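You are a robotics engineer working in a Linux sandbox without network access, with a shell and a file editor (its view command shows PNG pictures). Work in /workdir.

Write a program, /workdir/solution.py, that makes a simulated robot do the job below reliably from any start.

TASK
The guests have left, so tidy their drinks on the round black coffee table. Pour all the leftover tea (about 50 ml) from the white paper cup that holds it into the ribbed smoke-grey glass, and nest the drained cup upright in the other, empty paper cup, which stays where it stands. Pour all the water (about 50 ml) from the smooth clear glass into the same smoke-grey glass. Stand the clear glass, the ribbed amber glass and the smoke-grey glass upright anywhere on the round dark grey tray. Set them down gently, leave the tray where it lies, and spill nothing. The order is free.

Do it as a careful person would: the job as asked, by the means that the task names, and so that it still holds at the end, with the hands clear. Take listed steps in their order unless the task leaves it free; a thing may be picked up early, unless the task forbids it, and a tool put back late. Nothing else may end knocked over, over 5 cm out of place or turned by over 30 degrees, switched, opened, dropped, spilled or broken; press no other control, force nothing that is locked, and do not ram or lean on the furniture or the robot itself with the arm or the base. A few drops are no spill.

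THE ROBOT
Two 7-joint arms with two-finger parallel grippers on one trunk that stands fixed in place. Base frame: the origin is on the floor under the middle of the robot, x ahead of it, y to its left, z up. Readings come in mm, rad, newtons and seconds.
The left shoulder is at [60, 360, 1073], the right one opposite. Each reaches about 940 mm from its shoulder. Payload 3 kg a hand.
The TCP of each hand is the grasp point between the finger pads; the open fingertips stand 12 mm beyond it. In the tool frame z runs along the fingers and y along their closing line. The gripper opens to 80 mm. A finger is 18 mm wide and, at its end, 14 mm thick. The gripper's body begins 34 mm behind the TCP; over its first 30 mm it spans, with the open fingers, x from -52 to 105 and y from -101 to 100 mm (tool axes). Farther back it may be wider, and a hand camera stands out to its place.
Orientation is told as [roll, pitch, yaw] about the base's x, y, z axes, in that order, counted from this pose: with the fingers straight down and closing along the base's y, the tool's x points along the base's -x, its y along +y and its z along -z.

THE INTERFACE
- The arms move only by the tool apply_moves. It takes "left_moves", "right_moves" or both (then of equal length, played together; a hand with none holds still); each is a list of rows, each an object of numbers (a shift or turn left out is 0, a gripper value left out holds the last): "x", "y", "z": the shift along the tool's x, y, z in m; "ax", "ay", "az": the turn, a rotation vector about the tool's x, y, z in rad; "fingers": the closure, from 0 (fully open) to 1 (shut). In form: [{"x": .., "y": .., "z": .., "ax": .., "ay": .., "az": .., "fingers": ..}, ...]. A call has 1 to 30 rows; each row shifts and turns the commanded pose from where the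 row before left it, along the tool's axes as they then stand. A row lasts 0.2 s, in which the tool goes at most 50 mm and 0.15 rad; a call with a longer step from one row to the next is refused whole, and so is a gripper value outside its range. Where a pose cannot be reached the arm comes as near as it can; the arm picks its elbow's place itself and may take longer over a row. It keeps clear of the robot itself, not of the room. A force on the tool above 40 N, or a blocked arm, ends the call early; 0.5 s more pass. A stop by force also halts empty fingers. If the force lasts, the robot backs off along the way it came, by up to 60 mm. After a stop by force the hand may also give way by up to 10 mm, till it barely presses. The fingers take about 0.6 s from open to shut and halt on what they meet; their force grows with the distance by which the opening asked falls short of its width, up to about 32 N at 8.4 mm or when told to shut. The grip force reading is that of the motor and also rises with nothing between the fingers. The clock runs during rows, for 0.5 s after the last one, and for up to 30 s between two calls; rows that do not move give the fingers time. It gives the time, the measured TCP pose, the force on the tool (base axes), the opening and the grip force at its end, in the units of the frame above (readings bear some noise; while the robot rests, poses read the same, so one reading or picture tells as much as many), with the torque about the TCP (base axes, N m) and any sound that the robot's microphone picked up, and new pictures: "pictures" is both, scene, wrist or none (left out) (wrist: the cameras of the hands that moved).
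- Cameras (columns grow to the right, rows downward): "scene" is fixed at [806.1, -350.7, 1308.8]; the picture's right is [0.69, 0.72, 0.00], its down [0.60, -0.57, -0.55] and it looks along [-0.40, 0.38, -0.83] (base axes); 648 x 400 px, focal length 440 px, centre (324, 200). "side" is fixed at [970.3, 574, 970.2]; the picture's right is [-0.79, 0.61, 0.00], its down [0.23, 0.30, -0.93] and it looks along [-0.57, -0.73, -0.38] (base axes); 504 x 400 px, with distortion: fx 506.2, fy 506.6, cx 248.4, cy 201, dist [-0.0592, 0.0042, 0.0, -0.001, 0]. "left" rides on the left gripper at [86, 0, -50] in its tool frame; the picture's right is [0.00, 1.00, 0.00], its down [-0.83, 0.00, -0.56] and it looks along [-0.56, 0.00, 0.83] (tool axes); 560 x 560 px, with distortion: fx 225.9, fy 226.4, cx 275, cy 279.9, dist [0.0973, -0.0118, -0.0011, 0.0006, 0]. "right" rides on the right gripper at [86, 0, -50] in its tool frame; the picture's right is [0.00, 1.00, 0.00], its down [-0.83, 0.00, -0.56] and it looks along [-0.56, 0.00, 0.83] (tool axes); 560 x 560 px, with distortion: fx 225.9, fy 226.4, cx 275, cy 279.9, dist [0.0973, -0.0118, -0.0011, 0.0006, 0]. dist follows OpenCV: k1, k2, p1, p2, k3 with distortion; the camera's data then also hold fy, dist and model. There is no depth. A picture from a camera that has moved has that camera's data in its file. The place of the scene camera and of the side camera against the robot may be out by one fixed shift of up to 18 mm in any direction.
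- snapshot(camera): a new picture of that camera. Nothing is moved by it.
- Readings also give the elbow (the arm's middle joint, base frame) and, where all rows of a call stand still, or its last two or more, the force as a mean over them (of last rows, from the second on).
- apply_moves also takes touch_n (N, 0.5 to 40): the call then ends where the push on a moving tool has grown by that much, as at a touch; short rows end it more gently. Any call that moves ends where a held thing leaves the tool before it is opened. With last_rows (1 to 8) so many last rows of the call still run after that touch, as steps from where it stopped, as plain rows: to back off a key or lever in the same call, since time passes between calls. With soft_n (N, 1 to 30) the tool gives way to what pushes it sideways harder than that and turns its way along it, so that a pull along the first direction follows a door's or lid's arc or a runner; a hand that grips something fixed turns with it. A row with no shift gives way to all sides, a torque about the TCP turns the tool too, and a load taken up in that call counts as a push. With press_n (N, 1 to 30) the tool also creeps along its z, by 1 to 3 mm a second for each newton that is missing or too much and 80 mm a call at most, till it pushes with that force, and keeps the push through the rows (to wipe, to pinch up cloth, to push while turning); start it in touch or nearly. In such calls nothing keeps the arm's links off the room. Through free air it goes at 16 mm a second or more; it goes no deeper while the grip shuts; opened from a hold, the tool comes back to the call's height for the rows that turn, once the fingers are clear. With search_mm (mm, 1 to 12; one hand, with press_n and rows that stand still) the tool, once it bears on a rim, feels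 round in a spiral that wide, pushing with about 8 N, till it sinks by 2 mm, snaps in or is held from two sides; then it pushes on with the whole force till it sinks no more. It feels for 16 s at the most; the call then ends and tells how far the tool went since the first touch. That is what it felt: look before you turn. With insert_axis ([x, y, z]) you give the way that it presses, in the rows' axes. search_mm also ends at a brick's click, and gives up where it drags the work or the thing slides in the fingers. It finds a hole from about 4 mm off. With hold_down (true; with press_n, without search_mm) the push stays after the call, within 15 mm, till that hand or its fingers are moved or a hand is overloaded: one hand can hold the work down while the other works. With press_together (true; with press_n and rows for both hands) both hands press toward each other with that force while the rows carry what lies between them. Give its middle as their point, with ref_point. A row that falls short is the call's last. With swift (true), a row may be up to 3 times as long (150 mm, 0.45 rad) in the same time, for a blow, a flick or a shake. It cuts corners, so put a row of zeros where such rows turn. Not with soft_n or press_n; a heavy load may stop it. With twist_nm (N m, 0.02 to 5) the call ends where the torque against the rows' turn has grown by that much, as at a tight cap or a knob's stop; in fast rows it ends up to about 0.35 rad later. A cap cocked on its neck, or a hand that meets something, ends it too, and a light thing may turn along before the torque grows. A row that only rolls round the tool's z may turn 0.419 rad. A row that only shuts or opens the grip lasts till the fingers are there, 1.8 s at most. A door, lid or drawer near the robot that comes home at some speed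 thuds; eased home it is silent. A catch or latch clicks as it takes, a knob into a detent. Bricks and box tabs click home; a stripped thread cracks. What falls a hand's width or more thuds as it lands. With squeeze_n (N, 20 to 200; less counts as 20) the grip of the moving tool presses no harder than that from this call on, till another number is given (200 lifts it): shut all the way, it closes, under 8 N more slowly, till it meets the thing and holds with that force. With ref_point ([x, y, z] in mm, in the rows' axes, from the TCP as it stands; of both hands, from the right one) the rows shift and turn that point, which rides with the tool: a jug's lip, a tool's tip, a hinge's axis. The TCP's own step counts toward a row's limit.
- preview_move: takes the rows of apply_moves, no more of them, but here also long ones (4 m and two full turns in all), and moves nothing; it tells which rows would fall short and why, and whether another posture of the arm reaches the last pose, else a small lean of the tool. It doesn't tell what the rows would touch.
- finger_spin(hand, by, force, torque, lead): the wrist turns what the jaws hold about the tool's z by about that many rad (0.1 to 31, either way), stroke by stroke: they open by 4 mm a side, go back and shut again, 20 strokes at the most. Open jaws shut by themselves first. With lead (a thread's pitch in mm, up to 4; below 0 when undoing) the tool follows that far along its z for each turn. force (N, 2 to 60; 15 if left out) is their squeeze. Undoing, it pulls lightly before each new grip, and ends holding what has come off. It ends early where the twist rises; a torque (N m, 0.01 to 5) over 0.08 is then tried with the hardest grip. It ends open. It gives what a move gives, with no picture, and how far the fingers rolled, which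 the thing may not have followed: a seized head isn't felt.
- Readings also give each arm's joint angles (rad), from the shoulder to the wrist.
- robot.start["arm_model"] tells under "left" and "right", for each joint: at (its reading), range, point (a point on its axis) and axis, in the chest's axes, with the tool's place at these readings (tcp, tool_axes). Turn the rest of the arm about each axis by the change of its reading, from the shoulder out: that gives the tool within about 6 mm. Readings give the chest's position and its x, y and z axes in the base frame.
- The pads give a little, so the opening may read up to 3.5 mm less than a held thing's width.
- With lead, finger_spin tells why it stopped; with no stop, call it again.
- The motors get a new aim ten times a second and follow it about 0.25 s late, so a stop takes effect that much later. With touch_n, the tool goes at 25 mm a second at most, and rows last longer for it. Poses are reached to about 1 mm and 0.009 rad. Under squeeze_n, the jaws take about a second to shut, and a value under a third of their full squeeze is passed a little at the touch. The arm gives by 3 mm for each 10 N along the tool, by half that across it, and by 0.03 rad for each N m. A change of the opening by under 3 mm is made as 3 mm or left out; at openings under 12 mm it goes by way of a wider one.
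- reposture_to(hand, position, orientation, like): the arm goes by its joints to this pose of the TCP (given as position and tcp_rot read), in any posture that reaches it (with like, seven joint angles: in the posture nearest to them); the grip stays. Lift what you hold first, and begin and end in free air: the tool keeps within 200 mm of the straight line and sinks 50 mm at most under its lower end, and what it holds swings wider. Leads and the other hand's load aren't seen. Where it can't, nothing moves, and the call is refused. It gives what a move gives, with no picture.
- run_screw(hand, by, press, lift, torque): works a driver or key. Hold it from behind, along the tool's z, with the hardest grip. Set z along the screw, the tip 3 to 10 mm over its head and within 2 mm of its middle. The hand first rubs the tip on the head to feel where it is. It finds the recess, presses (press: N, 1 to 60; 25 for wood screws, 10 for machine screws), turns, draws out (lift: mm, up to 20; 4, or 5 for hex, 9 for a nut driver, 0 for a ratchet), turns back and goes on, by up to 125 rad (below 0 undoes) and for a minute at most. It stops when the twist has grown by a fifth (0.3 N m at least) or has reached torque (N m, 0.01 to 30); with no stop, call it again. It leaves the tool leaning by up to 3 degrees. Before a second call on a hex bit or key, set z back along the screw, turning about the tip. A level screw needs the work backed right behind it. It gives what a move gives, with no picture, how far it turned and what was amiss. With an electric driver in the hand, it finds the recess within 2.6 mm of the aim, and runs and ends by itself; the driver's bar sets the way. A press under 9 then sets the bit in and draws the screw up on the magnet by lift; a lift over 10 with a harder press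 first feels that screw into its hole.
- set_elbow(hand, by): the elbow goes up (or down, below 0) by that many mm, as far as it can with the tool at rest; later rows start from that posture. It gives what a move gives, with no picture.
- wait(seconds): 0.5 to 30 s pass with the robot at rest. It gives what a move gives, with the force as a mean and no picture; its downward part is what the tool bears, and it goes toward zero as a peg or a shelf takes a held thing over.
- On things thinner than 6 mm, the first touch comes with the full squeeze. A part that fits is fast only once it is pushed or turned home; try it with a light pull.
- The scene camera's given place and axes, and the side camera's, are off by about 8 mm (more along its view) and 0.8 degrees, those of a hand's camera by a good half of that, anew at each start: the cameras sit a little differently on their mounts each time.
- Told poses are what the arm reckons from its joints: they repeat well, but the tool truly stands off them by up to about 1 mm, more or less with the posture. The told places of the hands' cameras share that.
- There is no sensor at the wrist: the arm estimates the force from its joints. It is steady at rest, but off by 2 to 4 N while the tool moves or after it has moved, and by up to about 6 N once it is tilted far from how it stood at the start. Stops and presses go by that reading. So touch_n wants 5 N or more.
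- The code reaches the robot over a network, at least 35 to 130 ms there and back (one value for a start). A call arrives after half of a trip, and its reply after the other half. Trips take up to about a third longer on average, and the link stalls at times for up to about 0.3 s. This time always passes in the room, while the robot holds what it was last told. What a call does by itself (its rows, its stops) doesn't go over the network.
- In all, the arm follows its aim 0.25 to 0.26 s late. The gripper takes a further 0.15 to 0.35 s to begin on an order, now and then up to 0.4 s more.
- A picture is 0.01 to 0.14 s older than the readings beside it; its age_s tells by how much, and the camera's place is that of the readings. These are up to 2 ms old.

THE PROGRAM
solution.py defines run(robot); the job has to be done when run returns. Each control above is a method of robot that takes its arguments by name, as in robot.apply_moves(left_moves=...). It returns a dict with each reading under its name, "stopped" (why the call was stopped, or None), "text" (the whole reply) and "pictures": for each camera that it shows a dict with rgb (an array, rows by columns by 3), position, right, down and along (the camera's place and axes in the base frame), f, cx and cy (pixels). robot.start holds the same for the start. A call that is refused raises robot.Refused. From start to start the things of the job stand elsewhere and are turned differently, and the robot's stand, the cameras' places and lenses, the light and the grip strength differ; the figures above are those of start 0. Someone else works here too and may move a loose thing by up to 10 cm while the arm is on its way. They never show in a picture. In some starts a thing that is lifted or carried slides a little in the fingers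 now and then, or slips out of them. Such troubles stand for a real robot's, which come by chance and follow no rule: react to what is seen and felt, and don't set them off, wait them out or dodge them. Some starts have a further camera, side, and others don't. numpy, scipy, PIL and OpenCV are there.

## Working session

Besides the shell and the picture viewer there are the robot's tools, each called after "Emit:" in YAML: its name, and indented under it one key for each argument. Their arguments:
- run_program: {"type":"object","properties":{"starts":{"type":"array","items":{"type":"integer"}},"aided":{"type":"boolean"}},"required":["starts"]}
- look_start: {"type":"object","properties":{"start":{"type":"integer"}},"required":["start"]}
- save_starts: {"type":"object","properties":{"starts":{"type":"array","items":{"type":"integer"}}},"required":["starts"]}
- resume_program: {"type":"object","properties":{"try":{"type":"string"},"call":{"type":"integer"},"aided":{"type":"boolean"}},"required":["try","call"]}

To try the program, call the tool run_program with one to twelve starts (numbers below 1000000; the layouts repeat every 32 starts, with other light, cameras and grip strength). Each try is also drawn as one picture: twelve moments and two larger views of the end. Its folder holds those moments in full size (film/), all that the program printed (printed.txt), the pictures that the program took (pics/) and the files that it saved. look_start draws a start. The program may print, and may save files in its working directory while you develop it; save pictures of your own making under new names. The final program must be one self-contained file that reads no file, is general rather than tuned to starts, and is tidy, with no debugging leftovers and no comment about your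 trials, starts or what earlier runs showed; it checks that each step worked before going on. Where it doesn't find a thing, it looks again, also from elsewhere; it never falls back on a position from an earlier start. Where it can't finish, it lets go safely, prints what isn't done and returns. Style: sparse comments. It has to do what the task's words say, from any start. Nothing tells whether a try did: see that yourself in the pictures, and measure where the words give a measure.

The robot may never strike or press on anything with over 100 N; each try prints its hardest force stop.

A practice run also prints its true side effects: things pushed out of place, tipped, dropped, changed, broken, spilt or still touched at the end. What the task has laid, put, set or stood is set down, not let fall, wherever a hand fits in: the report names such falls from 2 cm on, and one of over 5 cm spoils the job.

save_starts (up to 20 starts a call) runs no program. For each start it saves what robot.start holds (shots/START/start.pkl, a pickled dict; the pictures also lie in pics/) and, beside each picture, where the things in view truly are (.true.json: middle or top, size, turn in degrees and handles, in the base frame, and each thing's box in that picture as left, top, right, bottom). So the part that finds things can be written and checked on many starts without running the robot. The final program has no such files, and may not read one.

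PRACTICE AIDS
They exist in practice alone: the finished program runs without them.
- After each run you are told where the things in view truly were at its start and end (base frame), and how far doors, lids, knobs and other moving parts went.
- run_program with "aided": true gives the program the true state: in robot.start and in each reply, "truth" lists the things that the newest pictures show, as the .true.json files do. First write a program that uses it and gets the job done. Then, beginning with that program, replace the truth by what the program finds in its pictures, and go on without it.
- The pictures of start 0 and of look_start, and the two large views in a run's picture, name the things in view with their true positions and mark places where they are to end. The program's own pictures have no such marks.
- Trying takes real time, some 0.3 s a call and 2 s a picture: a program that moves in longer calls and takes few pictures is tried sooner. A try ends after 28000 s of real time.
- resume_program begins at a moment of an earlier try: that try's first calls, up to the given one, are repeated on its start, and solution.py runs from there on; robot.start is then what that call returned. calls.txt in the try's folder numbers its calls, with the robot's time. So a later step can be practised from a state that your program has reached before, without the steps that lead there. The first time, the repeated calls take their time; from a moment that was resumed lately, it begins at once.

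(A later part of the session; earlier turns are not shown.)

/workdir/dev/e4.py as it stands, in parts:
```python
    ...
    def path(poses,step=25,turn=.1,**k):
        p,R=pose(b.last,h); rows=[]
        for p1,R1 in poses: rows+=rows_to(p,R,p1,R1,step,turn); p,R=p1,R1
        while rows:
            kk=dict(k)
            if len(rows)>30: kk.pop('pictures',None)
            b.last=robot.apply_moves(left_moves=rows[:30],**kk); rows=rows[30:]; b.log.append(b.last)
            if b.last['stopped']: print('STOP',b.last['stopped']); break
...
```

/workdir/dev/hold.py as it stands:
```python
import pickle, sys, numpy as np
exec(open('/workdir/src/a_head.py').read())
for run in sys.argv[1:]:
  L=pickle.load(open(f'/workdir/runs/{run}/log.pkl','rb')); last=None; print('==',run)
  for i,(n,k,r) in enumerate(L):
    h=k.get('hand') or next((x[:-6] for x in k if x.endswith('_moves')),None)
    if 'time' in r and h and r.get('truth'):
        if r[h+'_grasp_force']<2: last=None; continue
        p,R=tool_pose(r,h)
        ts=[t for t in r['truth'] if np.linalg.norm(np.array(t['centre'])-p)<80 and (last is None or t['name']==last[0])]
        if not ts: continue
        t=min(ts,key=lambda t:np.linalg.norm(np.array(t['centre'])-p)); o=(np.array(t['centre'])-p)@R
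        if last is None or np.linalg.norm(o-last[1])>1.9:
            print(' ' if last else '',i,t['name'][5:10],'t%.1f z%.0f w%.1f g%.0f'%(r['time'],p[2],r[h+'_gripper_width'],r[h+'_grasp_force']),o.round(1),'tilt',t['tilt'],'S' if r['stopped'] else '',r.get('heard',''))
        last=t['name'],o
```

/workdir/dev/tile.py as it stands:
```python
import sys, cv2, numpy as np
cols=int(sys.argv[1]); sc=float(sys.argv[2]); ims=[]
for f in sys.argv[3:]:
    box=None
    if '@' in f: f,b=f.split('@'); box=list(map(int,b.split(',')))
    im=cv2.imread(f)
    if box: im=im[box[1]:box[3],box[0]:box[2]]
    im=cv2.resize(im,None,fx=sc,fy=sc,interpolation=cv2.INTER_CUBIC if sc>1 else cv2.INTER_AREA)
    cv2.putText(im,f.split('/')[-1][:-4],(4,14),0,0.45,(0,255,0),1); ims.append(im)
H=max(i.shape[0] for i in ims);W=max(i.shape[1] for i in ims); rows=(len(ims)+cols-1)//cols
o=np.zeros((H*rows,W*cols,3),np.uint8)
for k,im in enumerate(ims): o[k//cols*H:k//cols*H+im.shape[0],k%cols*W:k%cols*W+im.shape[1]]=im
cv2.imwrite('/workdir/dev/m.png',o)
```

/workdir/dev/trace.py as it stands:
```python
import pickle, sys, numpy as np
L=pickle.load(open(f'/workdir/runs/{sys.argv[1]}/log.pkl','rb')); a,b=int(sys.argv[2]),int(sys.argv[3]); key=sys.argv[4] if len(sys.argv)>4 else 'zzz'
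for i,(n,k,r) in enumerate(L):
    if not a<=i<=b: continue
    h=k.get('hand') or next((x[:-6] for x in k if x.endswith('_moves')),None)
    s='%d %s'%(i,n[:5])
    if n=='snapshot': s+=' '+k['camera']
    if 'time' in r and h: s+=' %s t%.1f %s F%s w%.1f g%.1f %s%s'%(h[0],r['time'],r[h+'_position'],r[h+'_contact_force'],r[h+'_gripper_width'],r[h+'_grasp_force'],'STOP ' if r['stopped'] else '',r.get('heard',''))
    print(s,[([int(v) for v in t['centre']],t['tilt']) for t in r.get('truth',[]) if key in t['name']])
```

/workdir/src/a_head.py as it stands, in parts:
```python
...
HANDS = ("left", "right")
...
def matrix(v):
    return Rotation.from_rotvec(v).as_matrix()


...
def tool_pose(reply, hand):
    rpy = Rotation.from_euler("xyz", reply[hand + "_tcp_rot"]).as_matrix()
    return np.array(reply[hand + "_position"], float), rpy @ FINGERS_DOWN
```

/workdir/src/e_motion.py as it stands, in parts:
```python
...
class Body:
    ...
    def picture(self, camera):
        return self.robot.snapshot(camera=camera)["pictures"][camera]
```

Emit:
run_program:
  starts: [1,6,10,13,15,22,27,30]
  aided: true

```text
start 1: the program ran to its end; ended at 198 s after 133 calls; force stops 0; side effects: none; picture: runs/021_start1/film.png
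truly, at the start (base frame, mm): used paper cup middle [475.0, -130.0, 464.0], turned -90.0 degrees; used smoked glass middle [438.0, -10.0, 486.0], turned -90.0 degrees; used paper cup middle [567.0, -160.0, 464.0], turned -90.0 degrees; used clear glass middle [432.0, 100.0, 484.0], turned -90.0 degrees; round tray middle [675.0, 50.0, 437.0], turned -90.0 degrees; used amber glass middle [503.0, 210.0, 486.0], turned -90.0 degrees
truly, at the end (base frame, mm): used paper cup middle [567.0, -160.0, 494.0], turned -99.0 degrees; used smoked glass middle [582.0, 49.0, 490.0], turned -59.0 degrees; used paper cup middle [567.0, -160.0, 464.0], turned -90.0 degrees; used clear glass middle [678.0, 138.0, 488.0], turned -170.0 degrees; round tray middle [675.0, 50.0, 437.0], turned -90.0 degrees; used amber glass middle [676.0, -39.0, 490.0], turned -89.0 degrees; round coffee table middle [610.0, 40.0, 212.0], turned -90.0 degrees
PLAN smoked glass left [0.1] [0.]
took smoked glass 4.8 30.0
down smoked glass [ 0.5 -0.2 -0.9] stopped in row 12 (left hand): [3.0, 1.0, -1.3]
PLAN tea cup left [4.1] [14.]
took tea cup 4.8 18.4
down tea cup [ 0.9 -0.2  6.4] stopped in row 9 (left hand):  [3.7, 0.5, 1.0]
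PLAN clear glass left [3.] [14.]
took clear glass 5.1 30.1
down clear glass [-0.2 -0.2  3.3] stopped in row 10 (left hand): [0.5, 0.5, -1.8]
PLAN amber glass right [2.] [0.]
took amber glass 4.8 30.0
down amber glass [ 1.   0.1 -0.3] stopped in row 12 (right hand) [-0.8, -2.2, -3.5]
real 350 cpu 10

start 6: the program ran to its end; ended at 187 s after 133 calls; force stops 0; side effects: none; picture: runs/021_start6/film.png
truly, at the start (base frame, mm): used paper cup middle [383.0, 107.0, 464.0], turned -180.0 degrees; used smoked glass middle [503.0, 144.0, 486.0], turned -180.0 degrees; used paper cup middle [353.0, 15.0, 464.0], turned -180.0 degrees; used clear glass middle [613.0, 150.0, 484.0], turned -180.0 degrees; round tray middle [563.0, -93.0, 437.0], turned -180.0 degrees; used amber glass middle [723.0, 79.0, 486.0], turned -180.0 degrees
truly, at the end (base frame, mm): used paper cup middle [354.0, 15.0, 493.0], turned 82.0 degrees; used smoked glass middle [473.0, -94.0, 490.0], turned 120.0 degrees; used paper cup middle [354.0, 15.0, 464.0], turned -177.0 degrees; used clear glass middle [600.0, -10.0, 488.0], turned -121.0 degrees; round tray middle [563.0, -93.0, 437.0], turned 180.0 degrees; used amber glass middle [600.0, -130.0, 490.0], turned 150.0 degrees; round coffee table middle [553.0, -28.0, 212.0], turned 180.0 degrees
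PLAN smoked glass right [0.1] [0.]
took smoked glass 3.5 24.6
down smoked glass [-0.4 -0.  -0.5] stopped in row 11 (right hand) [-0.7, 0.2, -1.7]
PLAN tea cup right [1.4] [0.]
took tea cup 4.1 24.3
down tea cup [0.5 1.  5.8] stopped in row 9 (right hand): [-0.1, 1.1, 1.7]
PLAN clear glass left [3.4] [14.]
took clear glass 5.2 23.2
down clear glass [-0.6  0.   1.5] stopped in row 11 (left hand): [0.4, -3.3, -4.1]
PLAN amber glass left [2.1] [0.]
took amber glass 4.6 24.2
down amber glass [-0.2  0.2 -0.4] stopped in row 11 (left hand): [0.0, -3.0, -1.6]
real 347 cpu 13

start 10: the program ran to its end; ended at 192 s after 133 calls; force stops 0; side effects: none; picture: runs/021_start10/film.png
truly, at the start (base frame, mm): used paper cup middle [691.0, -107.0, 464.0], turned 0.0 degrees; used smoked glass middle [571.0, -144.0, 486.0], turned 0.0 degrees; used paper cup middle [721.0, -15.0, 464.0], turned 0.0 degrees; used clear glass middle [461.0, -150.0, 484.0], turned 0.0 degrees; round tray middle [511.0, 93.0, 437.0], turned 0.0 degrees; used amber glass middle [351.0, -79.0, 486.0], turned 0.0 degrees
truly, at the end (base frame, mm): used paper cup middle [722.0, -14.0, 493.0], turned -3.0 degrees; used smoked glass middle [427.0, 59.0, 490.0], turned 91.0 degrees; used paper cup middle [721.0, -13.0, 464.0], turned -2.0 degrees; used clear glass middle [598.0, 127.0, 488.0], turned 102.0 degrees; round tray middle [511.0, 93.0, 437.0], turned 0.0 degrees; used amber glass middle [544.0, 8.0, 490.0], turned 31.0 degrees; round coffee table middle [521.0, 28.0, 212.0], turned 0.0 degrees
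PLAN smoked glass left [0.6] [0.]
took smoked glass 3.7 28.9
down smoked glass [ 0.4 -0.6 -0.6] stopped in row 11 (left hand): [-0.7, 1.4, -3.5]
PLAN tea cup right [7.5] [14.]
took tea cup 4.6 17.5
down tea cup [0.4 0.5 6. ] stopped in row 9 (right hand): [-1.7, 0.4, 0.6]
PLAN clear glass left [2.7] [14.]
took clear glass 4.1 29.3
down clear glass [-0.8  0.9  1. ] stopped in row 10 (left hand): [0.7, 2.7, -0.9]
PLAN amber glass left [0.9] [0.]
took amber glass 3.9 28.8
down amber glass [ 0.5 -0.2 -0.6] stopped in row 11 (left hand): [0.9, 1.5, -1.2]
real 341 cpu 12

start 13: the program ran to its end; ended at 167 s after 120 calls; force stops 0; side effects: none; picture: runs/021_start13/film.png
truly, at the start (base frame, mm): used paper cup middle [420.0, 216.0, 464.0], turned -180.0 degrees; used smoked glass middle [540.0, 253.0, 486.0], turned -180.0 degrees; used paper cup middle [390.0, 124.0, 464.0], turned -180.0 degrees; used clear glass middle [650.0, 259.0, 484.0], turned -180.0 degrees; round tray middle [600.0, 16.0, 437.0], turned -180.0 degrees; used amber glass middle [760.0, 188.0, 486.0], turned -180.0 degrees
truly, at the end (base frame, mm): used paper cup middle [388.0, 123.0, 493.0], turned -125.0 degrees; used smoked glass middle [536.0, 83.0, 490.0], turned 150.0 degrees; used paper cup middle [389.0, 124.0, 464.0], turned -179.0 degrees; used clear glass middle [538.0, -49.0, 488.0], turned -68.0 degrees; round tray middle [600.0, 16.0, 437.0], turned 180.0 degrees; used amber glass middle [685.0, 48.0, 490.0], turned 148.0 degrees; round coffee table middle [590.0, 81.0, 212.0], turned 180.0 degrees
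PLAN smoked glass left [0.1] [0.]
took smoked glass 3.0 22.7
down smoked glass [ 0.4 -0.4 -0.5] stopped in row 11 (left hand): [0.7, 0.3, -2.0]
PLAN tea cup left [1.5] [0.]
took tea cup 4.8 21.3
down tea cup [ 1.1 -0.6  6. ] stopped in row 9 (left hand):  [-0.3, 0.3, 2.8]
PLAN clear glass left [2.6] [14.]
took clear glass 4.2 22.7
down clear glass [ 0.5  0.  -0.2] stopped in row 11 (left hand): [-0.3, -0.6, 0.4]
PLAN amber glass left [0.4] [0.]
took amber glass 3.0 23.0
down amber glass [ 0.  -0.1 -0.6] stopped in row 11 (left hand): [1.0, 1.2, -2.6]
real 313 cpu 10

start 15: the program ran to its end; ended at 177 s after 122 calls; force stops 0; side effects: none; picture: runs/021_start15/film.png
truly, at the start (base frame, mm): used paper cup middle [395.0, -130.0, 464.0], turned -90.0 degrees; used smoked glass middle [358.0, -10.0, 486.0], turned -90.0 degrees; used paper cup middle [487.0, -160.0, 464.0], turned -90.0 degrees; used clear glass middle [352.0, 100.0, 484.0], turned -90.0 degrees; round tray middle [595.0, 50.0, 437.0], turned -90.0 degrees; used amber glass middle [423.0, 210.0, 486.0], turned -90.0 degrees
truly, at the end (base frame, mm): used paper cup middle [486.0, -160.0, 494.0], turned -99.0 degrees; used smoked glass middle [508.0, 86.0, 490.0], turned -31.0 degrees; used paper cup middle [486.0, -160.0, 464.0], turned -89.0 degrees; used clear glass middle [632.0, 133.0, 488.0], turned 111.0 degrees; round tray middle [595.0, 50.0, 437.0], turned -90.0 degrees; used amber glass middle [561.0, -34.0, 490.0], turned 150.0 degrees; round coffee table middle [530.0, 40.0, 212.0], turned -90.0 degrees
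PLAN smoked glass left [0.1] [0.]
took smoked glass 4.5 30.0
down smoked glass [-0.1 -0.1 -0.4] stopped in row 11 (left hand): [-1.2, -0.5, -2.5]
PLAN tea cup left [1.6] [0.]
took tea cup 4.7 18.0
down tea cup [-0.4  0.   6. ] stopped in row 9 (left hand):  [0.2, -0.3, 1.1]
PLAN clear glass left [4.2] [0.]
took clear glass 4.8 30.2
down clear glass [ 0.9 -0.5 -0.2] stopped in row 11 (left hand): [-1.6, 0.9, -2.2]
PLAN amber glass left [1.] [0.]
took amber glass 4.8 30.2
down amber glass [-0.6  0.1 -0.4] stopped in row 11 (left hand): [-0.6, 1.6, -2.7]
real 336 cpu 13

start 22: the program ran to its end; ended at 194 s after 131 calls; force stops 0; side effects: none; picture: runs/021_start22/film.png
truly, at the start (base frame, mm): used paper cup middle [341.0, 107.0, 464.0], turned -180.0 degrees; used smoked glass middle [461.0, 144.0, 486.0], turned -180.0 degrees; used paper cup middle [311.0, 15.0, 464.0], turned -180.0 degrees; used clear glass middle [562.0, 126.0, 484.0], turned 4.0 degrees; round tray middle [521.0, -93.0, 437.0], turned -180.0 degrees; used amber glass middle [681.0, 79.0, 486.0], turned -180.0 degrees
truly, at the end (base frame, mm): used paper cup middle [309.0, 16.0, 493.0], turned -120.0 degrees; used smoked glass middle [430.0, -95.0, 490.0], turned 118.0 degrees; used paper cup middle [309.0, 16.0, 464.0], turned -177.0 degrees; used clear glass middle [554.0, -177.0, 488.0], turned 111.0 degrees; round tray middle [521.0, -93.0, 437.0], turned 180.0 degrees; used amber glass middle [588.0, -28.0, 490.0], turned 151.0 degrees; round coffee table middle [511.0, -28.0, 212.0], turned 180.0 degrees
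PLAN smoked glass right [0.1] [0.]
took smoked glass 4.3 43.3
down smoked glass [-0.5 -0.1 -0.2] stopped in row 11 (right hand) [-0.7, 0.3, -1.6]
PLAN tea cup right [3.3] [14.]
took tea cup 4.3 21.4
down tea cup [0.3 1.6 5.8] stopped in row 9 (right hand): [0.0, 0.9, -0.6]
PLAN clear glass right [2.6] [14.]
took clear glass 5.0 42.8
down clear glass [0.3 0.3 0.3] stopped in row 11 (right hand) [-1.6, 0.1, -0.6]
PLAN amber glass left [0.9] [0.]
took amber glass 4.6 42.8
down amber glass [-0.   0.5 -0.6] stopped in row 11 (left hand): [0.3, -1.4, -2.4]
real 332 cpu 14

start 27: the program ran to its end; ended at 201 s after 133 calls; force stops 0; side effects: none; picture: runs/021_start27/film.png
truly, at the start (base frame, mm): used paper cup middle [362.0, 57.0, 464.0], turned -180.0 degrees; used smoked glass middle [482.0, 94.0, 486.0], turned -180.0 degrees; used paper cup middle [332.0, -35.0, 464.0], turned -180.0 degrees; used clear glass middle [582.0, 97.0, 484.0], turned 81.0 degrees; round tray middle [542.0, -143.0, 437.0], turned -180.0 degrees; used amber glass middle [702.0, 29.0, 486.0], turned -180.0 degrees
truly, at the end (base frame, mm): used paper cup middle [332.0, -35.0, 493.0], turned 57.0 degrees; used smoked glass middle [509.0, -58.0, 490.0], turned 150.0 degrees; used paper cup middle [332.0, -35.0, 464.0], turned -179.0 degrees; used clear glass middle [575.0, -228.0, 488.0], turned -171.0 degrees; round tray middle [542.0, -143.0, 437.0], turned -180.0 degrees; used amber glass middle [458.0, -180.0, 490.0], turned 149.0 degrees; round coffee table middle [532.0, -78.0, 212.0], turned 180.0 degrees
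PLAN smoked glass right [0.1] [0.]
took smoked glass 4.4 32.9
down smoked glass [ 0.2 -0.3 -0.6] stopped in row 11 (right hand) [0.1, 0.7, -2.2]
PLAN tea cup right [1.5] [0.]
took tea cup 4.4 20.1
down tea cup [0.  0.6 4.9] stopped in row 9 (right hand): [0.0, -0.4, 1.9]
PLAN clear glass right [2.6] [14.]
took clear glass 5.1 33.1
down clear glass [0.5 0.1 0. ] stopped in row 11 (right hand) [1.3, 0.1, -0.4]
PLAN amber glass left [2.] [0.]
took amber glass 4.8 33.5
down amber glass [ 0.2 -0.3 -0.4] stopped in row 11 (left hand): [-0.2, 0.8, -2.8]
real 351 cpu 13

start 30: the program ran to its end; ended at 200 s after 133 calls; force stops 0; side effects: none; picture: runs/021_start30/film.png
truly, at the start (base frame, mm): used paper cup middle [498.0, 148.0, 464.0], turned 135.0 degrees; used smoked glass middle [610.0, 89.0, 486.0], turned 135.0 degrees; used paper cup middle [412.0, 104.0, 464.0], turned 135.0 degrees; used clear glass middle [691.0, 15.0, 484.0], turned 135.0 degrees; round tray middle [484.0, -121.0, 437.0], turned 135.0 degrees; used amber glass middle [719.0, -112.0, 486.0], turned 135.0 degrees
truly, at the end (base frame, mm): used paper cup middle [412.0, 104.0, 494.0], turned -139.0 degrees; used smoked glass middle [398.0, -85.0, 490.0], turned -165.0 degrees; used paper cup middle [412.0, 104.0, 464.0], turned 135.0 degrees; used clear glass middle [577.0, -93.0, 488.0], turned 149.0 degrees; round tray middle [484.0, -121.0, 437.0], turned 135.0 degrees; used amber glass middle [485.0, -212.0, 490.0], turned -164.0 degrees; round coffee table middle [523.0, -68.0, 212.0], turned 135.0 degrees
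PLAN smoked glass right [0.3] [0.]
took smoked glass 2.7 37.6
down smoked glass [-0.  -0.2 -0.7] stopped in row 11 (right hand) [-1.2, -1.3, -1.2]
PLAN tea cup left [2.3] [0.]
took tea cup 4.5 19.1
down tea cup [-0.   0.1  6.4] stopped in row 9 (left hand):  [0.0, 1.4, 1.5]
PLAN clear glass left [3.4] [14.]
took clear glass 4.5 38.8
down clear glass [-0.1  0.1  1.3] stopped in row 10 (left hand): [0.9, 1.2, -0.2]
MOVED clear glass [568.99691699 -85.79312422 429.        ] [577. -93. 429.]
PLAN amber glass right [0.9] [0.]
took amber glass 4.8 38.5
down amber glass [ 0.5 -0.3 -0.4] stopped in row 11 (right hand) [0.1, -1.5, -0.5]
real 339 cpu 13
```

```bash
cd /workdir; python3 - <<'E'
import pickle,glob
for r in sorted(glob.glob('runs/0[012]*/log.pkl')):
    L=pickle.load(open(r,'rb'))
    for n,k,x in L[::-1]:
        c=[t for t in x.get('truth',[]) if 'cup' in t['name']]
        if len(c)==2: print(r[5:17],[(t['centre'][2],t['yaw'],t['size'],t['tilt']) for t in c]); break
E
python3 dev/hold.py 021_start{1,6,10,13,15,22,27,30} | grep -B1 '^  '
```

```text
 70 clear t105.3 z525 w5.1 g30 [ 9.5 34.8 39.3] tilt 0  
  73 clear t112.5 z678 w5.1 g30 [ 8.7 35.1 41.3] tilt 2  
--
 80 clear t119.1 z524 w4.5 g39 [ 8.9 35.3 37.5] tilt 1  
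  83 clear t126.4 z678 w3.9 g37 [ 6.2 34.6 38.9] tilt 5  Traceback (most recent call last):
  File "<stdin>", line 4, in <module>
ValueError: too many values to unpack (expected 3)
```

```bash
cd /workdir; python3 - <<'E'
import pickle,glob
for r in sorted(glob.glob('runs/00[67]*/log.pkl')+glob.glob('runs/0[12]*/log.pkl')):
    L=pickle.load(open(r,'rb'))
    for e in L[::-1]:
        c=[t for t in e[-1].get('truth',[]) if 'cup' in t['name']]
        if len(c)==2: print(r[5:17],[(t['centre'][2],t['yaw'],t['size'],t['tilt']) for t in c]); break
E
python3 dev/trace.py 021_start30 78 104 clear | cut -c1-150
```

```text
78 snaps left [([691, 15, 484], 0)]
79 apply l t117.9 [658.4, 6.2, 524.3] F[2.2, 1.3, 1.7] w29.4 g0.0  [([691, 15, 484], 0)]
80 apply l t119.1 [658.0, 6.2, 523.7] F[1.3, 1.1, 1.6] w4.5 g38.8  [([692, 15, 485], 1)]
81 apply l t121.6 [657.9, 5.9, 679.0] F[1.4, 1.2, -4.5] w4.5 g38.2  [([692, 15, 640], 2)]
82 snaps left [([692, 15, 640], 2)]
83 apply l t126.4 [327.8, -104.7, 678.3] F[3.1, 1.6, -4.5] w3.9 g37.4  [([298, -87, 639], 5)]
84 snaps left [([298, -87, 639], 4)]
85 snaps left [([298, -87, 639], 4)]
86 apply l t128.5 [409.5, -141.9, 674.6] F[0.7, 1.6, -3.4] w3.9 g37.9  [([379, -124, 635], 5)]
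87 apply l t131.3 [409.9, -142.1, 618.8] F[2.5, 0.3, -2.7] w3.9 g38.2  [([366, -154, 592], 49)]
88 apply l t137.2 [420.8, -116.2, 620.6] F[4.2, -0.6, -0.2] w3.9 g37.9  [([373, -136, 627], 101)]
89 snaps left [([373, -136, 627], 101)]
90 apply l t141.1 [409.1, -141.7, 675.8] F[2.7, 1.7, -2.8] w3.9 g38.0  [([379, -124, 637], 5)]
91 apply l t141.9 [409.2, -141.9, 678.9] F[2.3, 1.0, -4.2] w3.9 g37.6  [([379, -123, 640], 5)]
92 snaps left [([379, -123, 640], 5)]
93 apply l t146.4 [540.6, -106.3, 679.1] F[0.7, -0.3, -2.7] w3.9 g38.2  [([571, -89, 640], 5)]
94 snaps left [([572, -89, 640], 5)]
95 apply l t148.6 [541.1, -105.5, 568.7] F[0.6, 1.4, -1.6] w3.9 g38.4  [([572, -88, 530], 5)]
96 snaps left [([572, -88, 530], 5)]
97 apply l t150.5 [541.3, -105.4, 547.8] F[1.5, 1.5, -1.7] w3.9 g38.0  [([572, -88, 509], 5)]
98 apply l t153.1 [541.0, -105.2, 529.3] F[0.9, 1.2, -0.2] w3.9 g38.3 STOP  [([572, -88, 490], 5)]
99 apply l t154.4 [541.0, -105.2, 529.3] F[1.0, 1.3, 0.3] w24.0 g0.1  [([577, -93, 488], 0)]
100 apply l t156.0 [541.2, -105.4, 614.4] F[2.3, 0.4, -1.2] w24.0 g0.0  [([577, -93, 488], 0)]
101 snaps left [([577, -93, 488], 0)]
102 apply l t157.7 [541.5, -105.7, 689.2] F[0.6, 1.0, -0.6] w24.0 g0.0  [([577, -93, 488], 0)]
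103 repos l t161.8 [220.4, 801.3, 979.6] F[3.0, 0.1, -1.1] w24.0 g0.0  [([577, -93, 488], 0)]
104 repos r t165.2 [681.3, -133.4, 690.2] F[-1.3, -3.7, 2.4] w23.7 g0.0  [([577, -93, 488], 0)]Traceback (most recent call last):
  File "<stdin>", line 5, in <module>
KeyError: -1
```

```bash
cd /workdir; python3 - <<'E'
import pickle,glob
for r in sorted(glob.glob('runs/007*/log.pkl')+glob.glob('runs/0[12]*/log.pkl')):
    L=pickle.load(open(r,'rb'))
    for e in L[::-1]:
        c=[t for t in e[-1].get('truth',[]) if 'cup' in t['name']]
        if len(c)==2: print(r[5:17],[(t['centre'][2],t['yaw'],t['size'],t['tilt']) for t in c]); break
L=pickle.load(open('runs/021_start13/log.pkl','rb'))
print([(i,k['camera'][0]) for i,(n,k,r) in enumerate(L) if n=='snapshot'])
p=L[4][2]['pictures'] if L[4][0]=='snapshot' else None
print({k:(v if k!='rgb' else v.shape) for k,v in L[0][2]['pictures']['left'].items()})
print({k:(v if k!='rgb' else v.shape) for k,v in L[0][2]['pictures']['scene'].items()})
E
ls runs/021_start13/pics | grep png | tr '\n' ' '
```

```text
007_start0/l [(491.0, -123.0, [66.0, 65.0, 78.0], 0), (464.0, 135.0, [66.0, 65.0, 78.0], 0)]
007_start1/l [(491.0, -87.0, [66.0, 65.0, 78.0], 0), (464.0, -89.0, [66.0, 65.0, 78.0], 0)]
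007_start10/ [(494.0, 15.0, [66.0, 65.0, 78.0], 0), (464.0, 1.0, [66.0, 65.0, 78.0], 0)]
007_start3/l [(492.0, 123.0, [66.0, 65.0, 78.0], 0), (464.0, 180.0, [66.0, 65.0, 78.0], 0)]
011_start10/ [(493.0, 24.0, [66.0, 65.0, 78.0], 0), (464.0, 0.0, [66.0, 65.0, 78.0], 0)]
011_start20/ [(493.0, 155.0, [66.0, 65.0, 78.0], 0), (464.0, 133.0, [66.0, 65.0, 78.0], 0)]
011_start3/l [(493.0, -105.0, [66.0, 65.0, 78.0], 0), (464.0, -179.0, [66.0, 65.0, 78.0], 0)]
011_start6/l [(493.0, 46.0, [66.0, 65.0, 78.0], 0), (464.0, 180.0, [66.0, 65.0, 78.0], 0)]
021_start1/l [(494.0, -99.0, [66.0, 65.0, 78.0], 0), (464.0, -90.0, [66.0, 65.0, 78.0], 0)]
021_start10/ [(493.0, -3.0, [66.0, 65.0, 78.0], 0), (464.0, -2.0, [66.0, 65.0, 78.0], 0)]
021_start13/ [(493.0, -125.0, [66.0, 65.0, 78.0], 0), (464.0, -179.0, [66.0, 65.0, 78.0], 0)]
021_start15/ [(494.0, -99.0, [66.0, 65.0, 78.0], 0), (464.0, -89.0, [66.0, 65.0, 78.0], 0)]
021_start22/ [(493.0, -120.0, [66.0, 65.0, 78.0], 0), (464.0, -177.0, [66.0, 65.0, 78.0], 0)]
021_start27/ [(493.0, 57.0, [66.0, 65.0, 78.0], 0), (464.0, -179.0, [66.0, 65.0, 78.0], 0)]
021_start30/ [(494.0, -139.0, [66.0, 65.0, 78.0], 0), (464.0, 135.0, [66.0, 65.0, 78.0], 0)]
021_start6/l [(493.0, 82.0, [66.0, 65.0, 78.0], 0), (464.0, -177.0, [66.0, 65.0, 78.0], 0)]
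[(3, 'l'), (5, 'l'), (7, 'l'), (9, 'l'), (10, 's'), (13, 'l'), (15, 'l'), (17, 'l'), (21, 'l'), (23, 'l'), (28, 'l'), (32, 'l'), (34, 'l'), (36, 'l'), (40, 'l'), (42, 'l'), (43, 'l'), (47, 'l'), (50, 'l'), (52, 'l'), (53, 'l'), (60, 'l'), (64, 'l'), (66, 'l'), (68, 'l'), (72, 'l'), (74, 'l'), (75, 'l'), (79, 'l'), (82, 'l'), (84, 'l'), (86, 'l'), (91, 'l'), (95, 'l'), (97, 'l'), (99, 'l'), (103, 'l'), (105, 'l'), (110, 'l'), (113, 'l'), (115, 'l'), (117, 'l'), (119, 'l'), (120, 's')]
{'position': array([415.3, 448.1, 939.3]), 'right': array([-0.0023,  1.    ,  0.    ]), 'down': array([0.8264, 0.002 , 0.5631]), 'along': array([ 0.5631,  0.0013, -0.8264]), 'f': 225.9, 'cx': 275.0, 'cy': 279.9, 'fy': 226.4, 'dist': array([ 0.0973, -0.0118, -0.0011,  0.0006,  0.    ]), 'model': 'radial', 'age_s': 0.025, 'rgb': (560, 560, 3)}
{'position': array([1093.7,  321.9, 1141.9]), 'right': array([-0.186 ,  0.9826,  0.    ]), 'down': array([ 0.651 ,  0.1232, -0.749 ]), 'along': array([-0.736 , -0.1393, -0.6625]), 'f': 418.2, 'cx': 324.0, 'cy': 200.0, 'age_s': 0.068, 'rgb': (400, 648, 3)}
000_left.png 000_right.png 000_scene.png 000_side.png 004_left.png 006_left.png 009_left.png 011_left.png 012_scene.png 016_left.png 018_left.png 020_left.png 025_left.png 027_left.png 034_left.png 038_left.png 041_left.png 043_left.png 048_left.png 051_left.png 052_left.png 057_left.png 060_left.png 063_left.png 064_left.png 073_left.png 077_left.png 080_left.png 082_left.png 087_left.png 090_left.png 091_left.png 096_left.png 099_left.png 102_left.png 104_left.png 110_left.png 114_left.png 117_left.png 119_left.png 123_left.png 126_left.png 131_left.png 135_left.png 137_left.png 139_left.png 142_left.png 143_scene.png 
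```

```bash
cd /workdir; P=runs/021_start13/pics; python3 dev/tile.py 4 0.85 $P/{004,006,009,011,016,018,020,025,027,034,038,041}_left.png
```

```text
(no output)
```

View /workdir/dev/m.png

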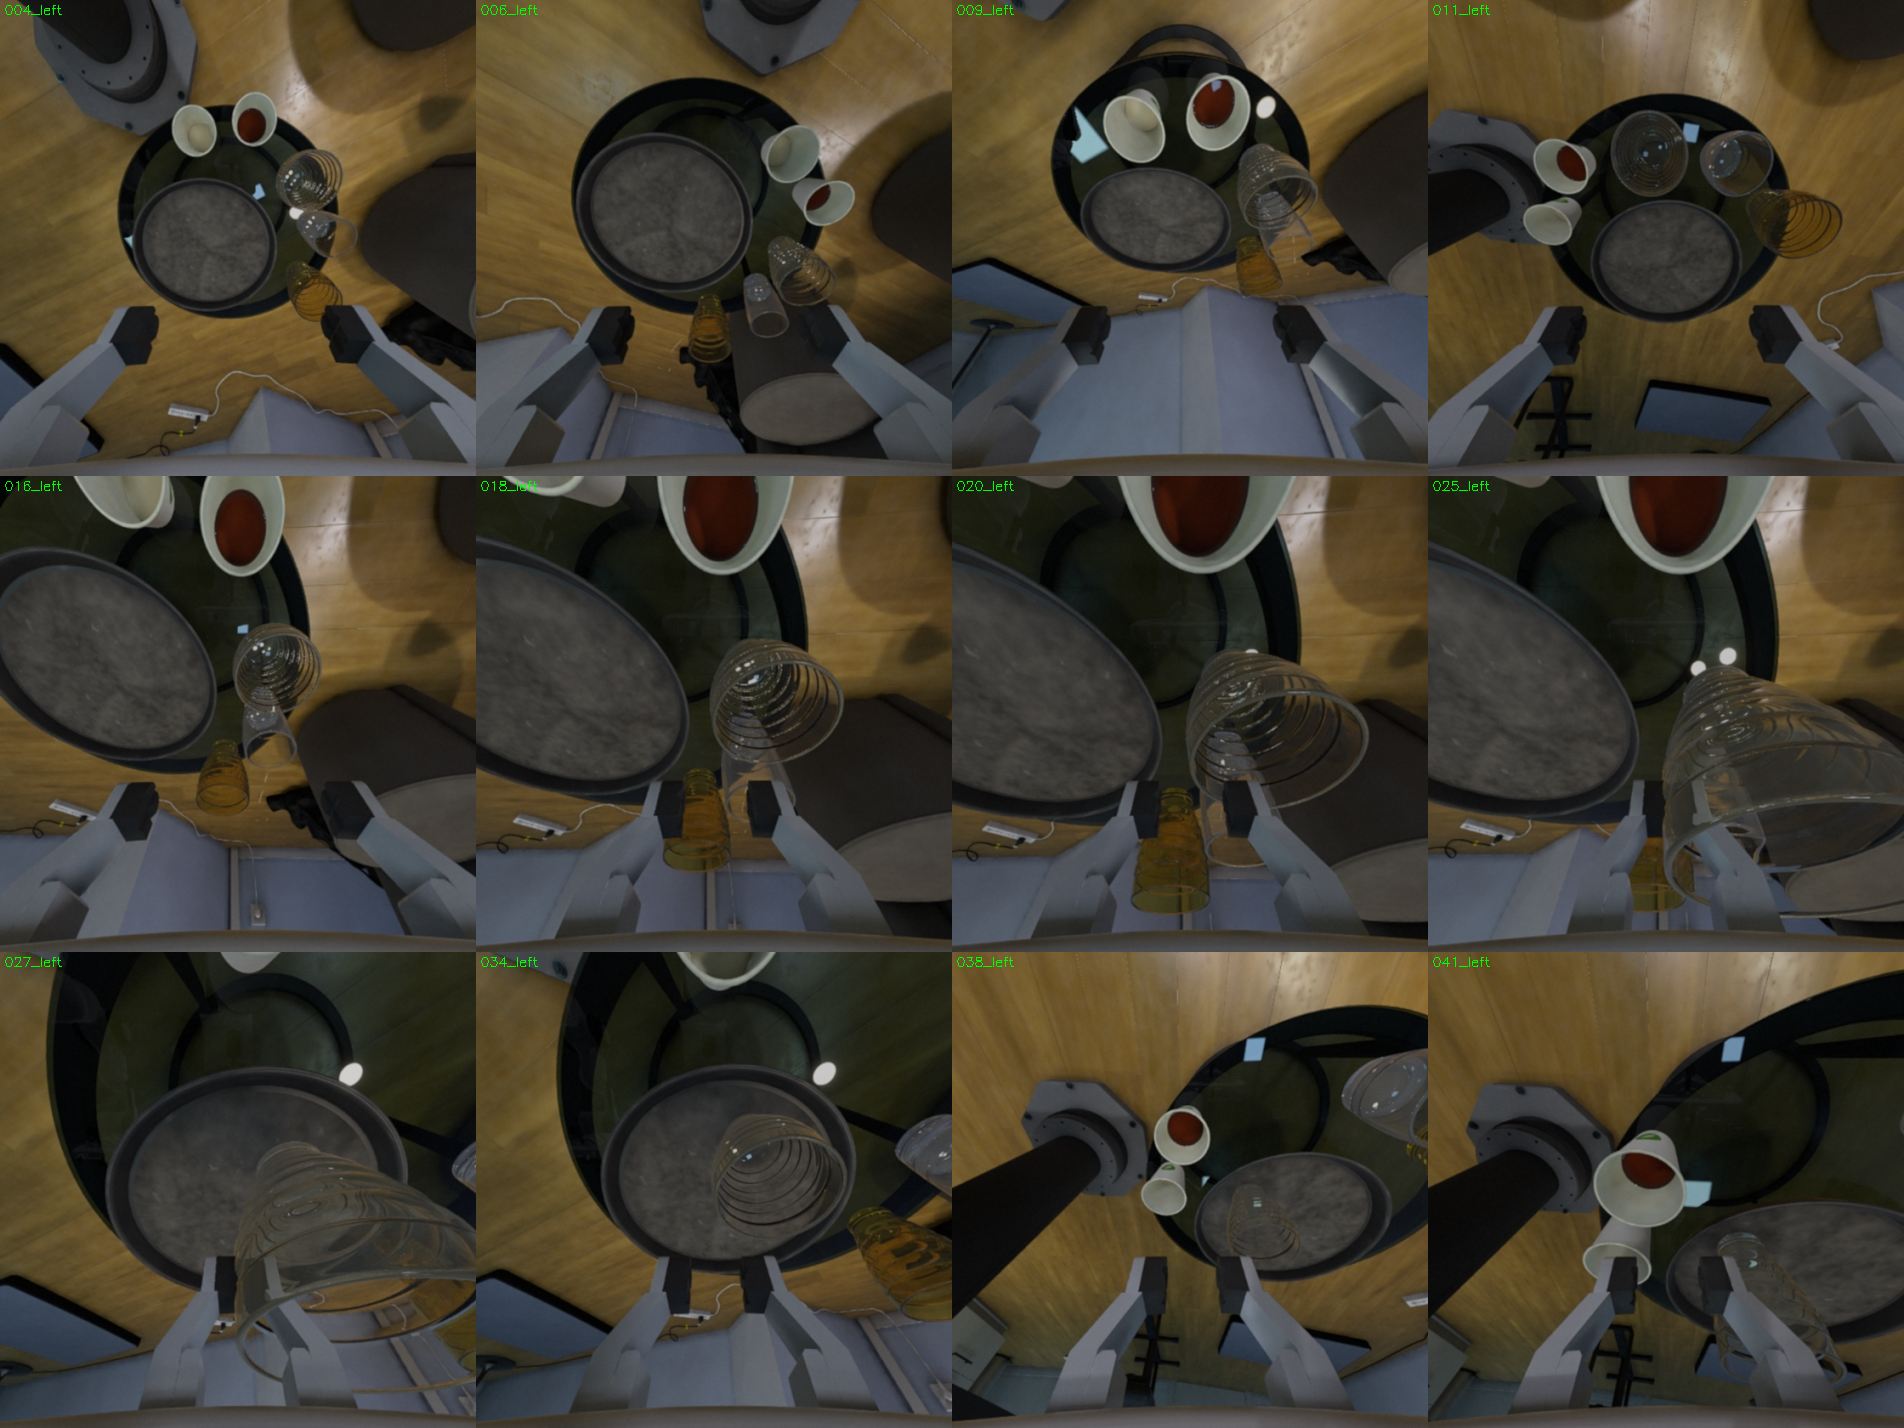

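```bash
cd /workdir; P=runs/021_start13/pics; python3 dev/tile.py 4 0.85 $P/{043,048,051,057,063,073,082,087,090,096,102,110}_left.png
```

```text
(no output)
```

View /workdir/dev/m.png

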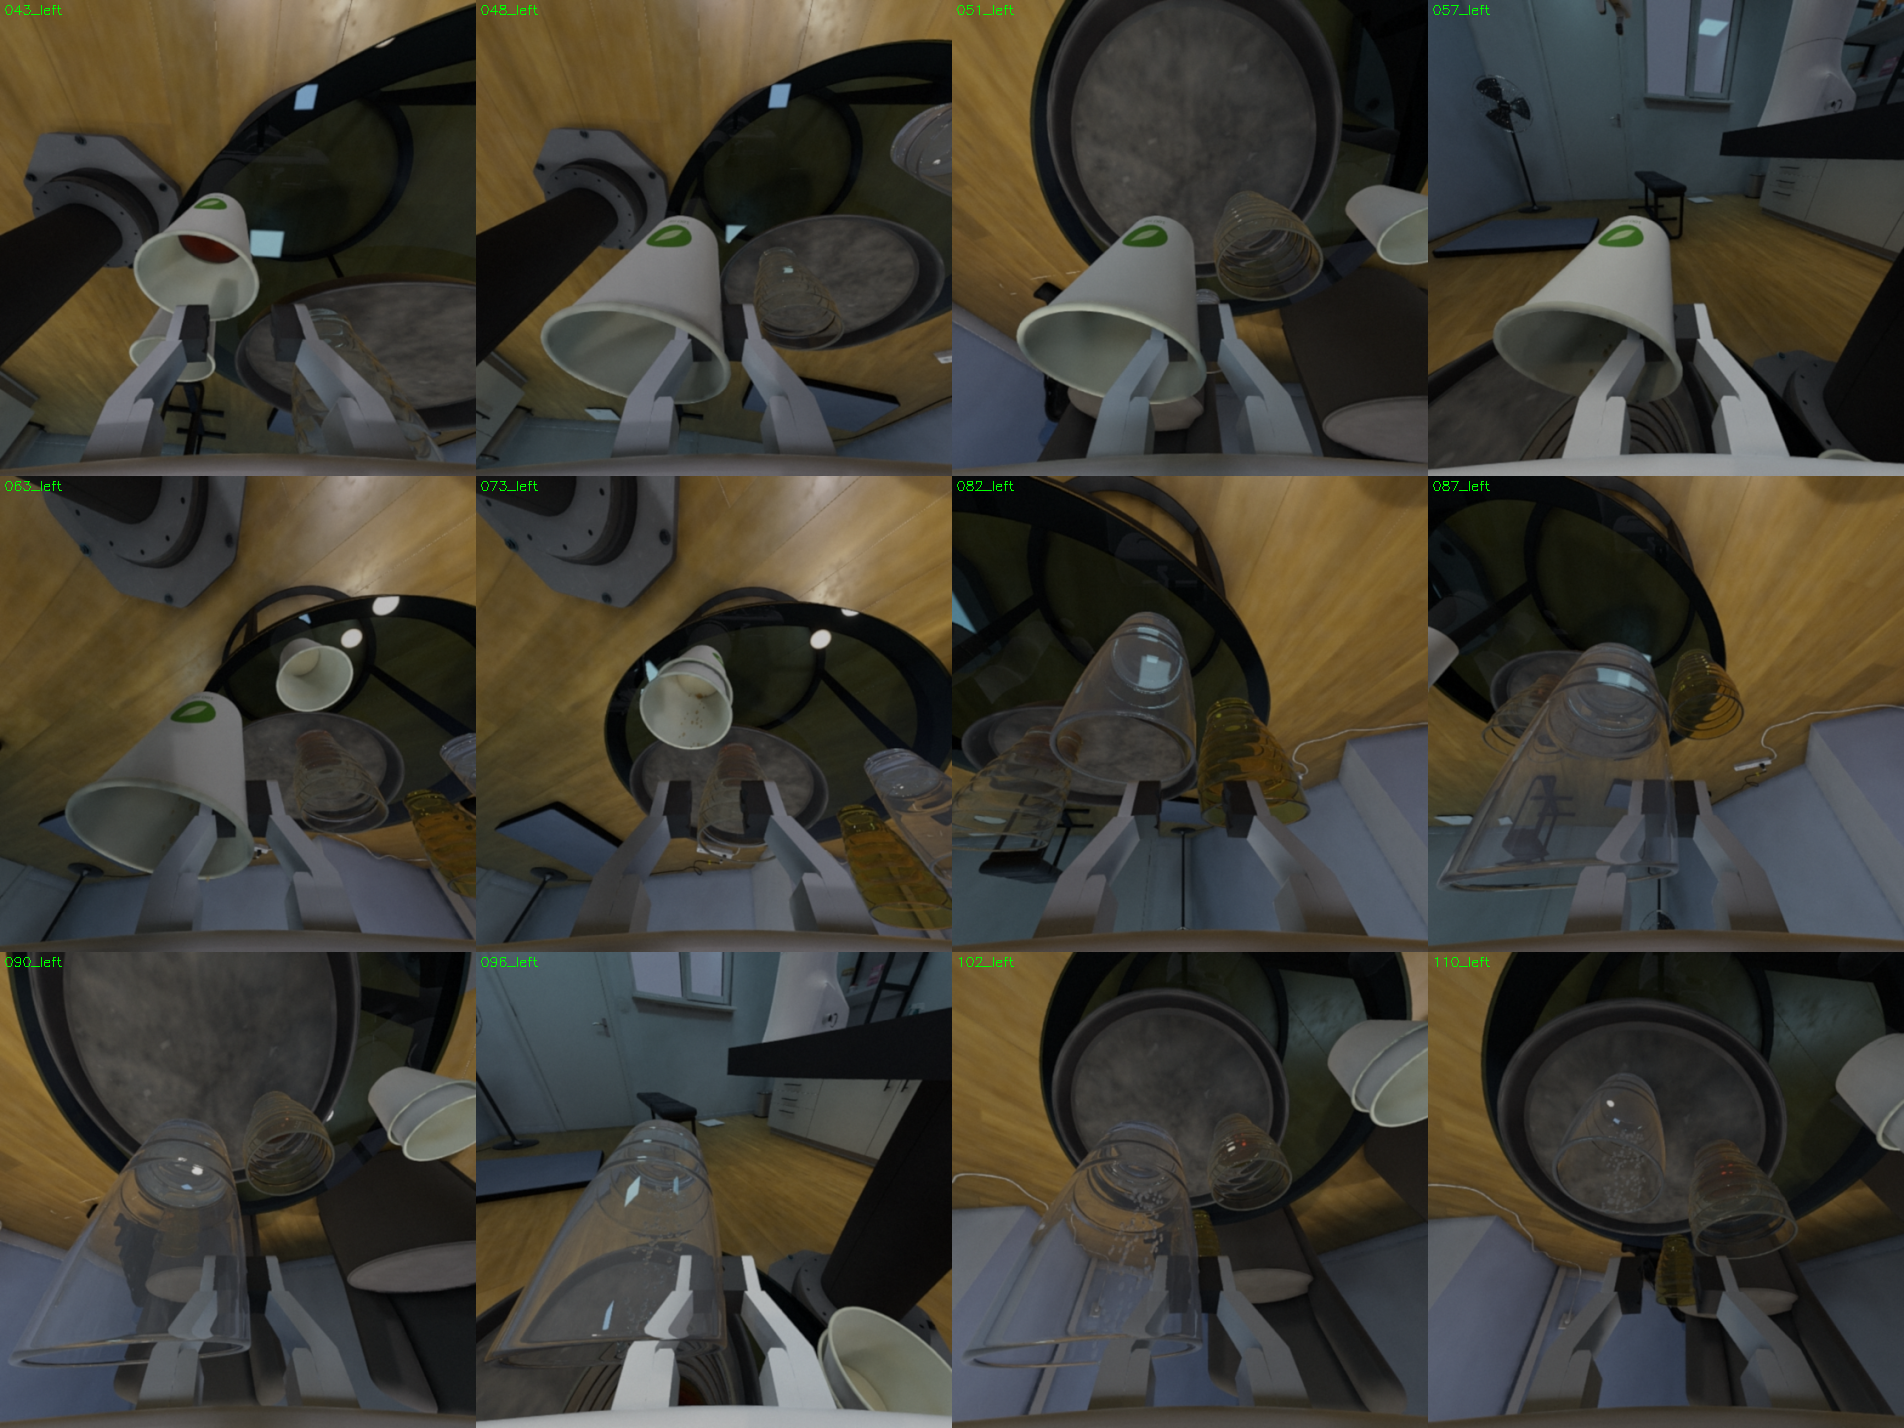

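```bash
cd /workdir; cat > dev/data.py <<'E'
import pickle, glob, numpy as np, sys
def load(run):
    """snapshots of a logged run with the state and truth at that time"""
    L=pickle.load(open(f'/workdir/runs/{run}/log.pkl','rb')); state=L[0][2]; out=[]
    for i,(n,k,r) in enumerate(L):
        if 'time' in r and 'left_position' in r: state=r
        if n=='snapshot':
            out.append(dict(i=i,cam=k['camera'],pic=r['pictures'][k['camera']],state=state,truth=r.get('truth')))
    return L[0][2],out
RUNS=['021_start%d'%s for s in (1,6,10,13,15,22,27,30)]
OLD=['011_start%d'%s for s in (3,6,10,20)]+['007_start%d'%s for s in (0,1,3,10)]
E
python3 - <<'E'
import pickle,collections
c=collections.Counter()
for i in range(32):
    s=pickle.load(open(f'/workdir/shots/{i}/start.pkl','rb'))
    for k,p in s['pictures'].items(): c[(k,p.get('model'),p['rgb'].shape)]+=1
    if i<6: print({k:(p['f'],p.get('dist')) for k,p in s['pictures'].items() if k!='right'})
print(c)
E
cat > dev/v0.py <<'E'
exec(open('/workdir/src/a_head.py').read())
class View:
    def __init__(self, picture):
        lens = np.array([[picture["f"], 0, picture["cx"]], [0, picture.get("fy", picture["f"]), picture["cy"]], [0, 0, 1]])
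        size = picture["rgb"].shape[1::-1]
        maps = cv2.initUndistortRectifyMap(lens, np.array(picture.get("dist", np.zeros(5))), None, lens, size, cv2.CV_32FC1)
        self.rgb = cv2.remap(picture["rgb"].astype(np.float32), *maps, cv2.INTER_CUBIC, borderMode=cv2.BORDER_REPLICATE)
        self.open = (maps[0] > 2) & (maps[0] < size[0] - 3) & (maps[1] > 2) & (maps[1] < size[1] - 3)
        self.lens = lens
        self.told = np.array(picture["position"], float), np.array([picture[k] for k in ("right", "down", "along")]).T
        self.mount=np.zeros(6)
        soft = cv2.GaussianBlur(self.rgb, (0, 0), 0.6)
        gx, gy = cv2.Scharr(soft, -1, 1, 0) / 32, cv2.Scharr(soft, -1, 0, 1) / 32
        energy = (gx * gx + gy * gy).sum(2)
        floor = 3 * np.median(energy[self.open]) + 0.5
        self.edges = np.dstack([(gx * gx - gy * gy).sum(2), 2 * (gx * gy).sum(2)]) / (cv2.GaussianBlur(energy, (0, 0), 2) + floor)[..., None]
    def pose(self, mount=None):
        m=self.mount if mount is None else mount
        return self.told[0] + self.told[1] @ m[:3], self.told[1] @ matrix(m[3:])
    def project(self, points, mount=None):
        eye, axes = self.pose(mount)
        seen = (points - eye) @ axes @ self.lens.T
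        return seen[..., :2] / np.maximum(seen[..., 2:], 1e-3), seen[...,2]
    def sample(self, image, uv):
        flat=np.clip(uv,-9,2000).reshape(-1,uv.shape[-2],2).astype(np.float32)
        return cv2.remap(image, flat, None, cv2.INTER_LINEAR).reshape(uv.shape[:-1]+image.shape[2:])
    def along(self, points, tangents, half=0.):
        uv,d=self.project(points); t=self.project(points+tangents)[0]-uv; t/=np.linalg.norm(t,axis=-1,keepdims=True)+1e-9
        want=np.stack([t[...,1]**2-t[...,0]**2,-2*t[...,0]*t[...,1]],-1)
        n=t[...,::-1]*[1,-1]*(np.maximum(half*self.lens[0,0]/np.maximum(d,1),0.9)*(np.asarray(half)>0))[...,None]
        e=(self.sample(self.edges,uv+n)+self.sample(self.edges,uv-n))/2
        seen=self.sample(self.open.astype(np.float32),uv)
        return (e*want).sum(-1)*seen, seen
def mask_hand(v,state,cam):
    if cam not in HANDS: return
    p,R=tool_pose(state,cam); o=state[cam+'_gripper_width']/2; m=v.open.astype(np.uint8)
    for s in (-1,1):
        pts=np.array([(x,s*(o+y),z) for x in (-13,13) for y,z in ((-2,14),(16,14),(0,-40),(32,-30))])
        cv2.fillConvexPoly(m,cv2.convexHull(v.project(pts@R.T+p)[0].astype(np.int32)),0)
    m[int(v.project(np.array([22,0,-32.])@R.T+p)[0][1]):]=0
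    v.open=m>0
E
cat > dev/t3.py <<'E'
import sys; sys.path.insert(0,'/workdir/dev')
from data import *
exec(open('/workdir/dev/v0.py').read())
st,S=load('021_start13'); ims=[]
for k in (0,5,10,15):
    s=S[k]; v=View(s['pic']); mask_hand(v,s['state'],s['cam'])
    a=v.rgb[...,::-1]*1.5*(0.4+0.6*v.open[...,None]); e=v.edges
    hsv=np.dstack([(np.arctan2(e[...,1],e[...,0])+np.pi)/2/np.pi*179,255+0*e[...,0],np.clip(np.hypot(e[...,0],e[...,1])*130,0,255)]).astype(np.uint8)
    ims.append(np.vstack([np.clip(a,0,255).astype(np.uint8),cv2.cvtColor(hsv,cv2.COLOR_HSV2BGR)]))
cv2.imwrite('/workdir/dev/m.png',cv2.resize(np.hstack(ims),None,fx=.88,fy=.88,interpolation=cv2.INTER_AREA))
E
python3 dev/t3.py
```

```text
{'scene': (440.1, None), 'left': (225.9, array([ 0.0973, -0.0118, -0.0011,  0.0006,  0.    ])), 'side': (506.2, array([-0.0592,  0.0042,  0.    , -0.001 ,  0.    ]))}
{'scene': (369.2, None), 'left': (225.9, array([ 0.0973, -0.0118, -0.0011,  0.0006,  0.    ])), 'side': (506.2, array([-0.0592,  0.0042,  0.    , -0.001 ,  0.    ]))}
{'scene': (411.6, None), 'left': (225.9, array([ 0.0973, -0.0118, -0.0011,  0.0006,  0.    ])), 'side': (497.3, array([-0.0592,  0.0042,  0.    , -0.001 ,  0.    ]))}
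{'scene': (404.8, None), 'left': (225.9, array([ 0.0973, -0.0118, -0.0011,  0.0006,  0.    ])), 'side': (506.2, array([-0.0592,  0.0042,  0.    , -0.001 ,  0.    ]))}
{'scene': (495.0, None), 'left': (225.9, array([ 0.0973, -0.0118, -0.0011,  0.0006,  0.    ])), 'side': (458.4, array([-0.0592,  0.0042,  0.    , -0.001 ,  0.    ]))}
{'scene': (449.1, None), 'left': (225.9, array([ 0.0973, -0.0118, -0.0011,  0.0006,  0.    ])), 'side': (468.0, array([-0.0592,  0.0042,  0.    , -0.001 ,  0.    ]))}
Counter({('scene', None, (400, 648, 3)): 32, ('right', 'radial', (560, 560, 3)): 32, ('left', 'radial', (560, 560, 3)): 32, ('side', 'radial', (400, 504, 3)): 32})
```

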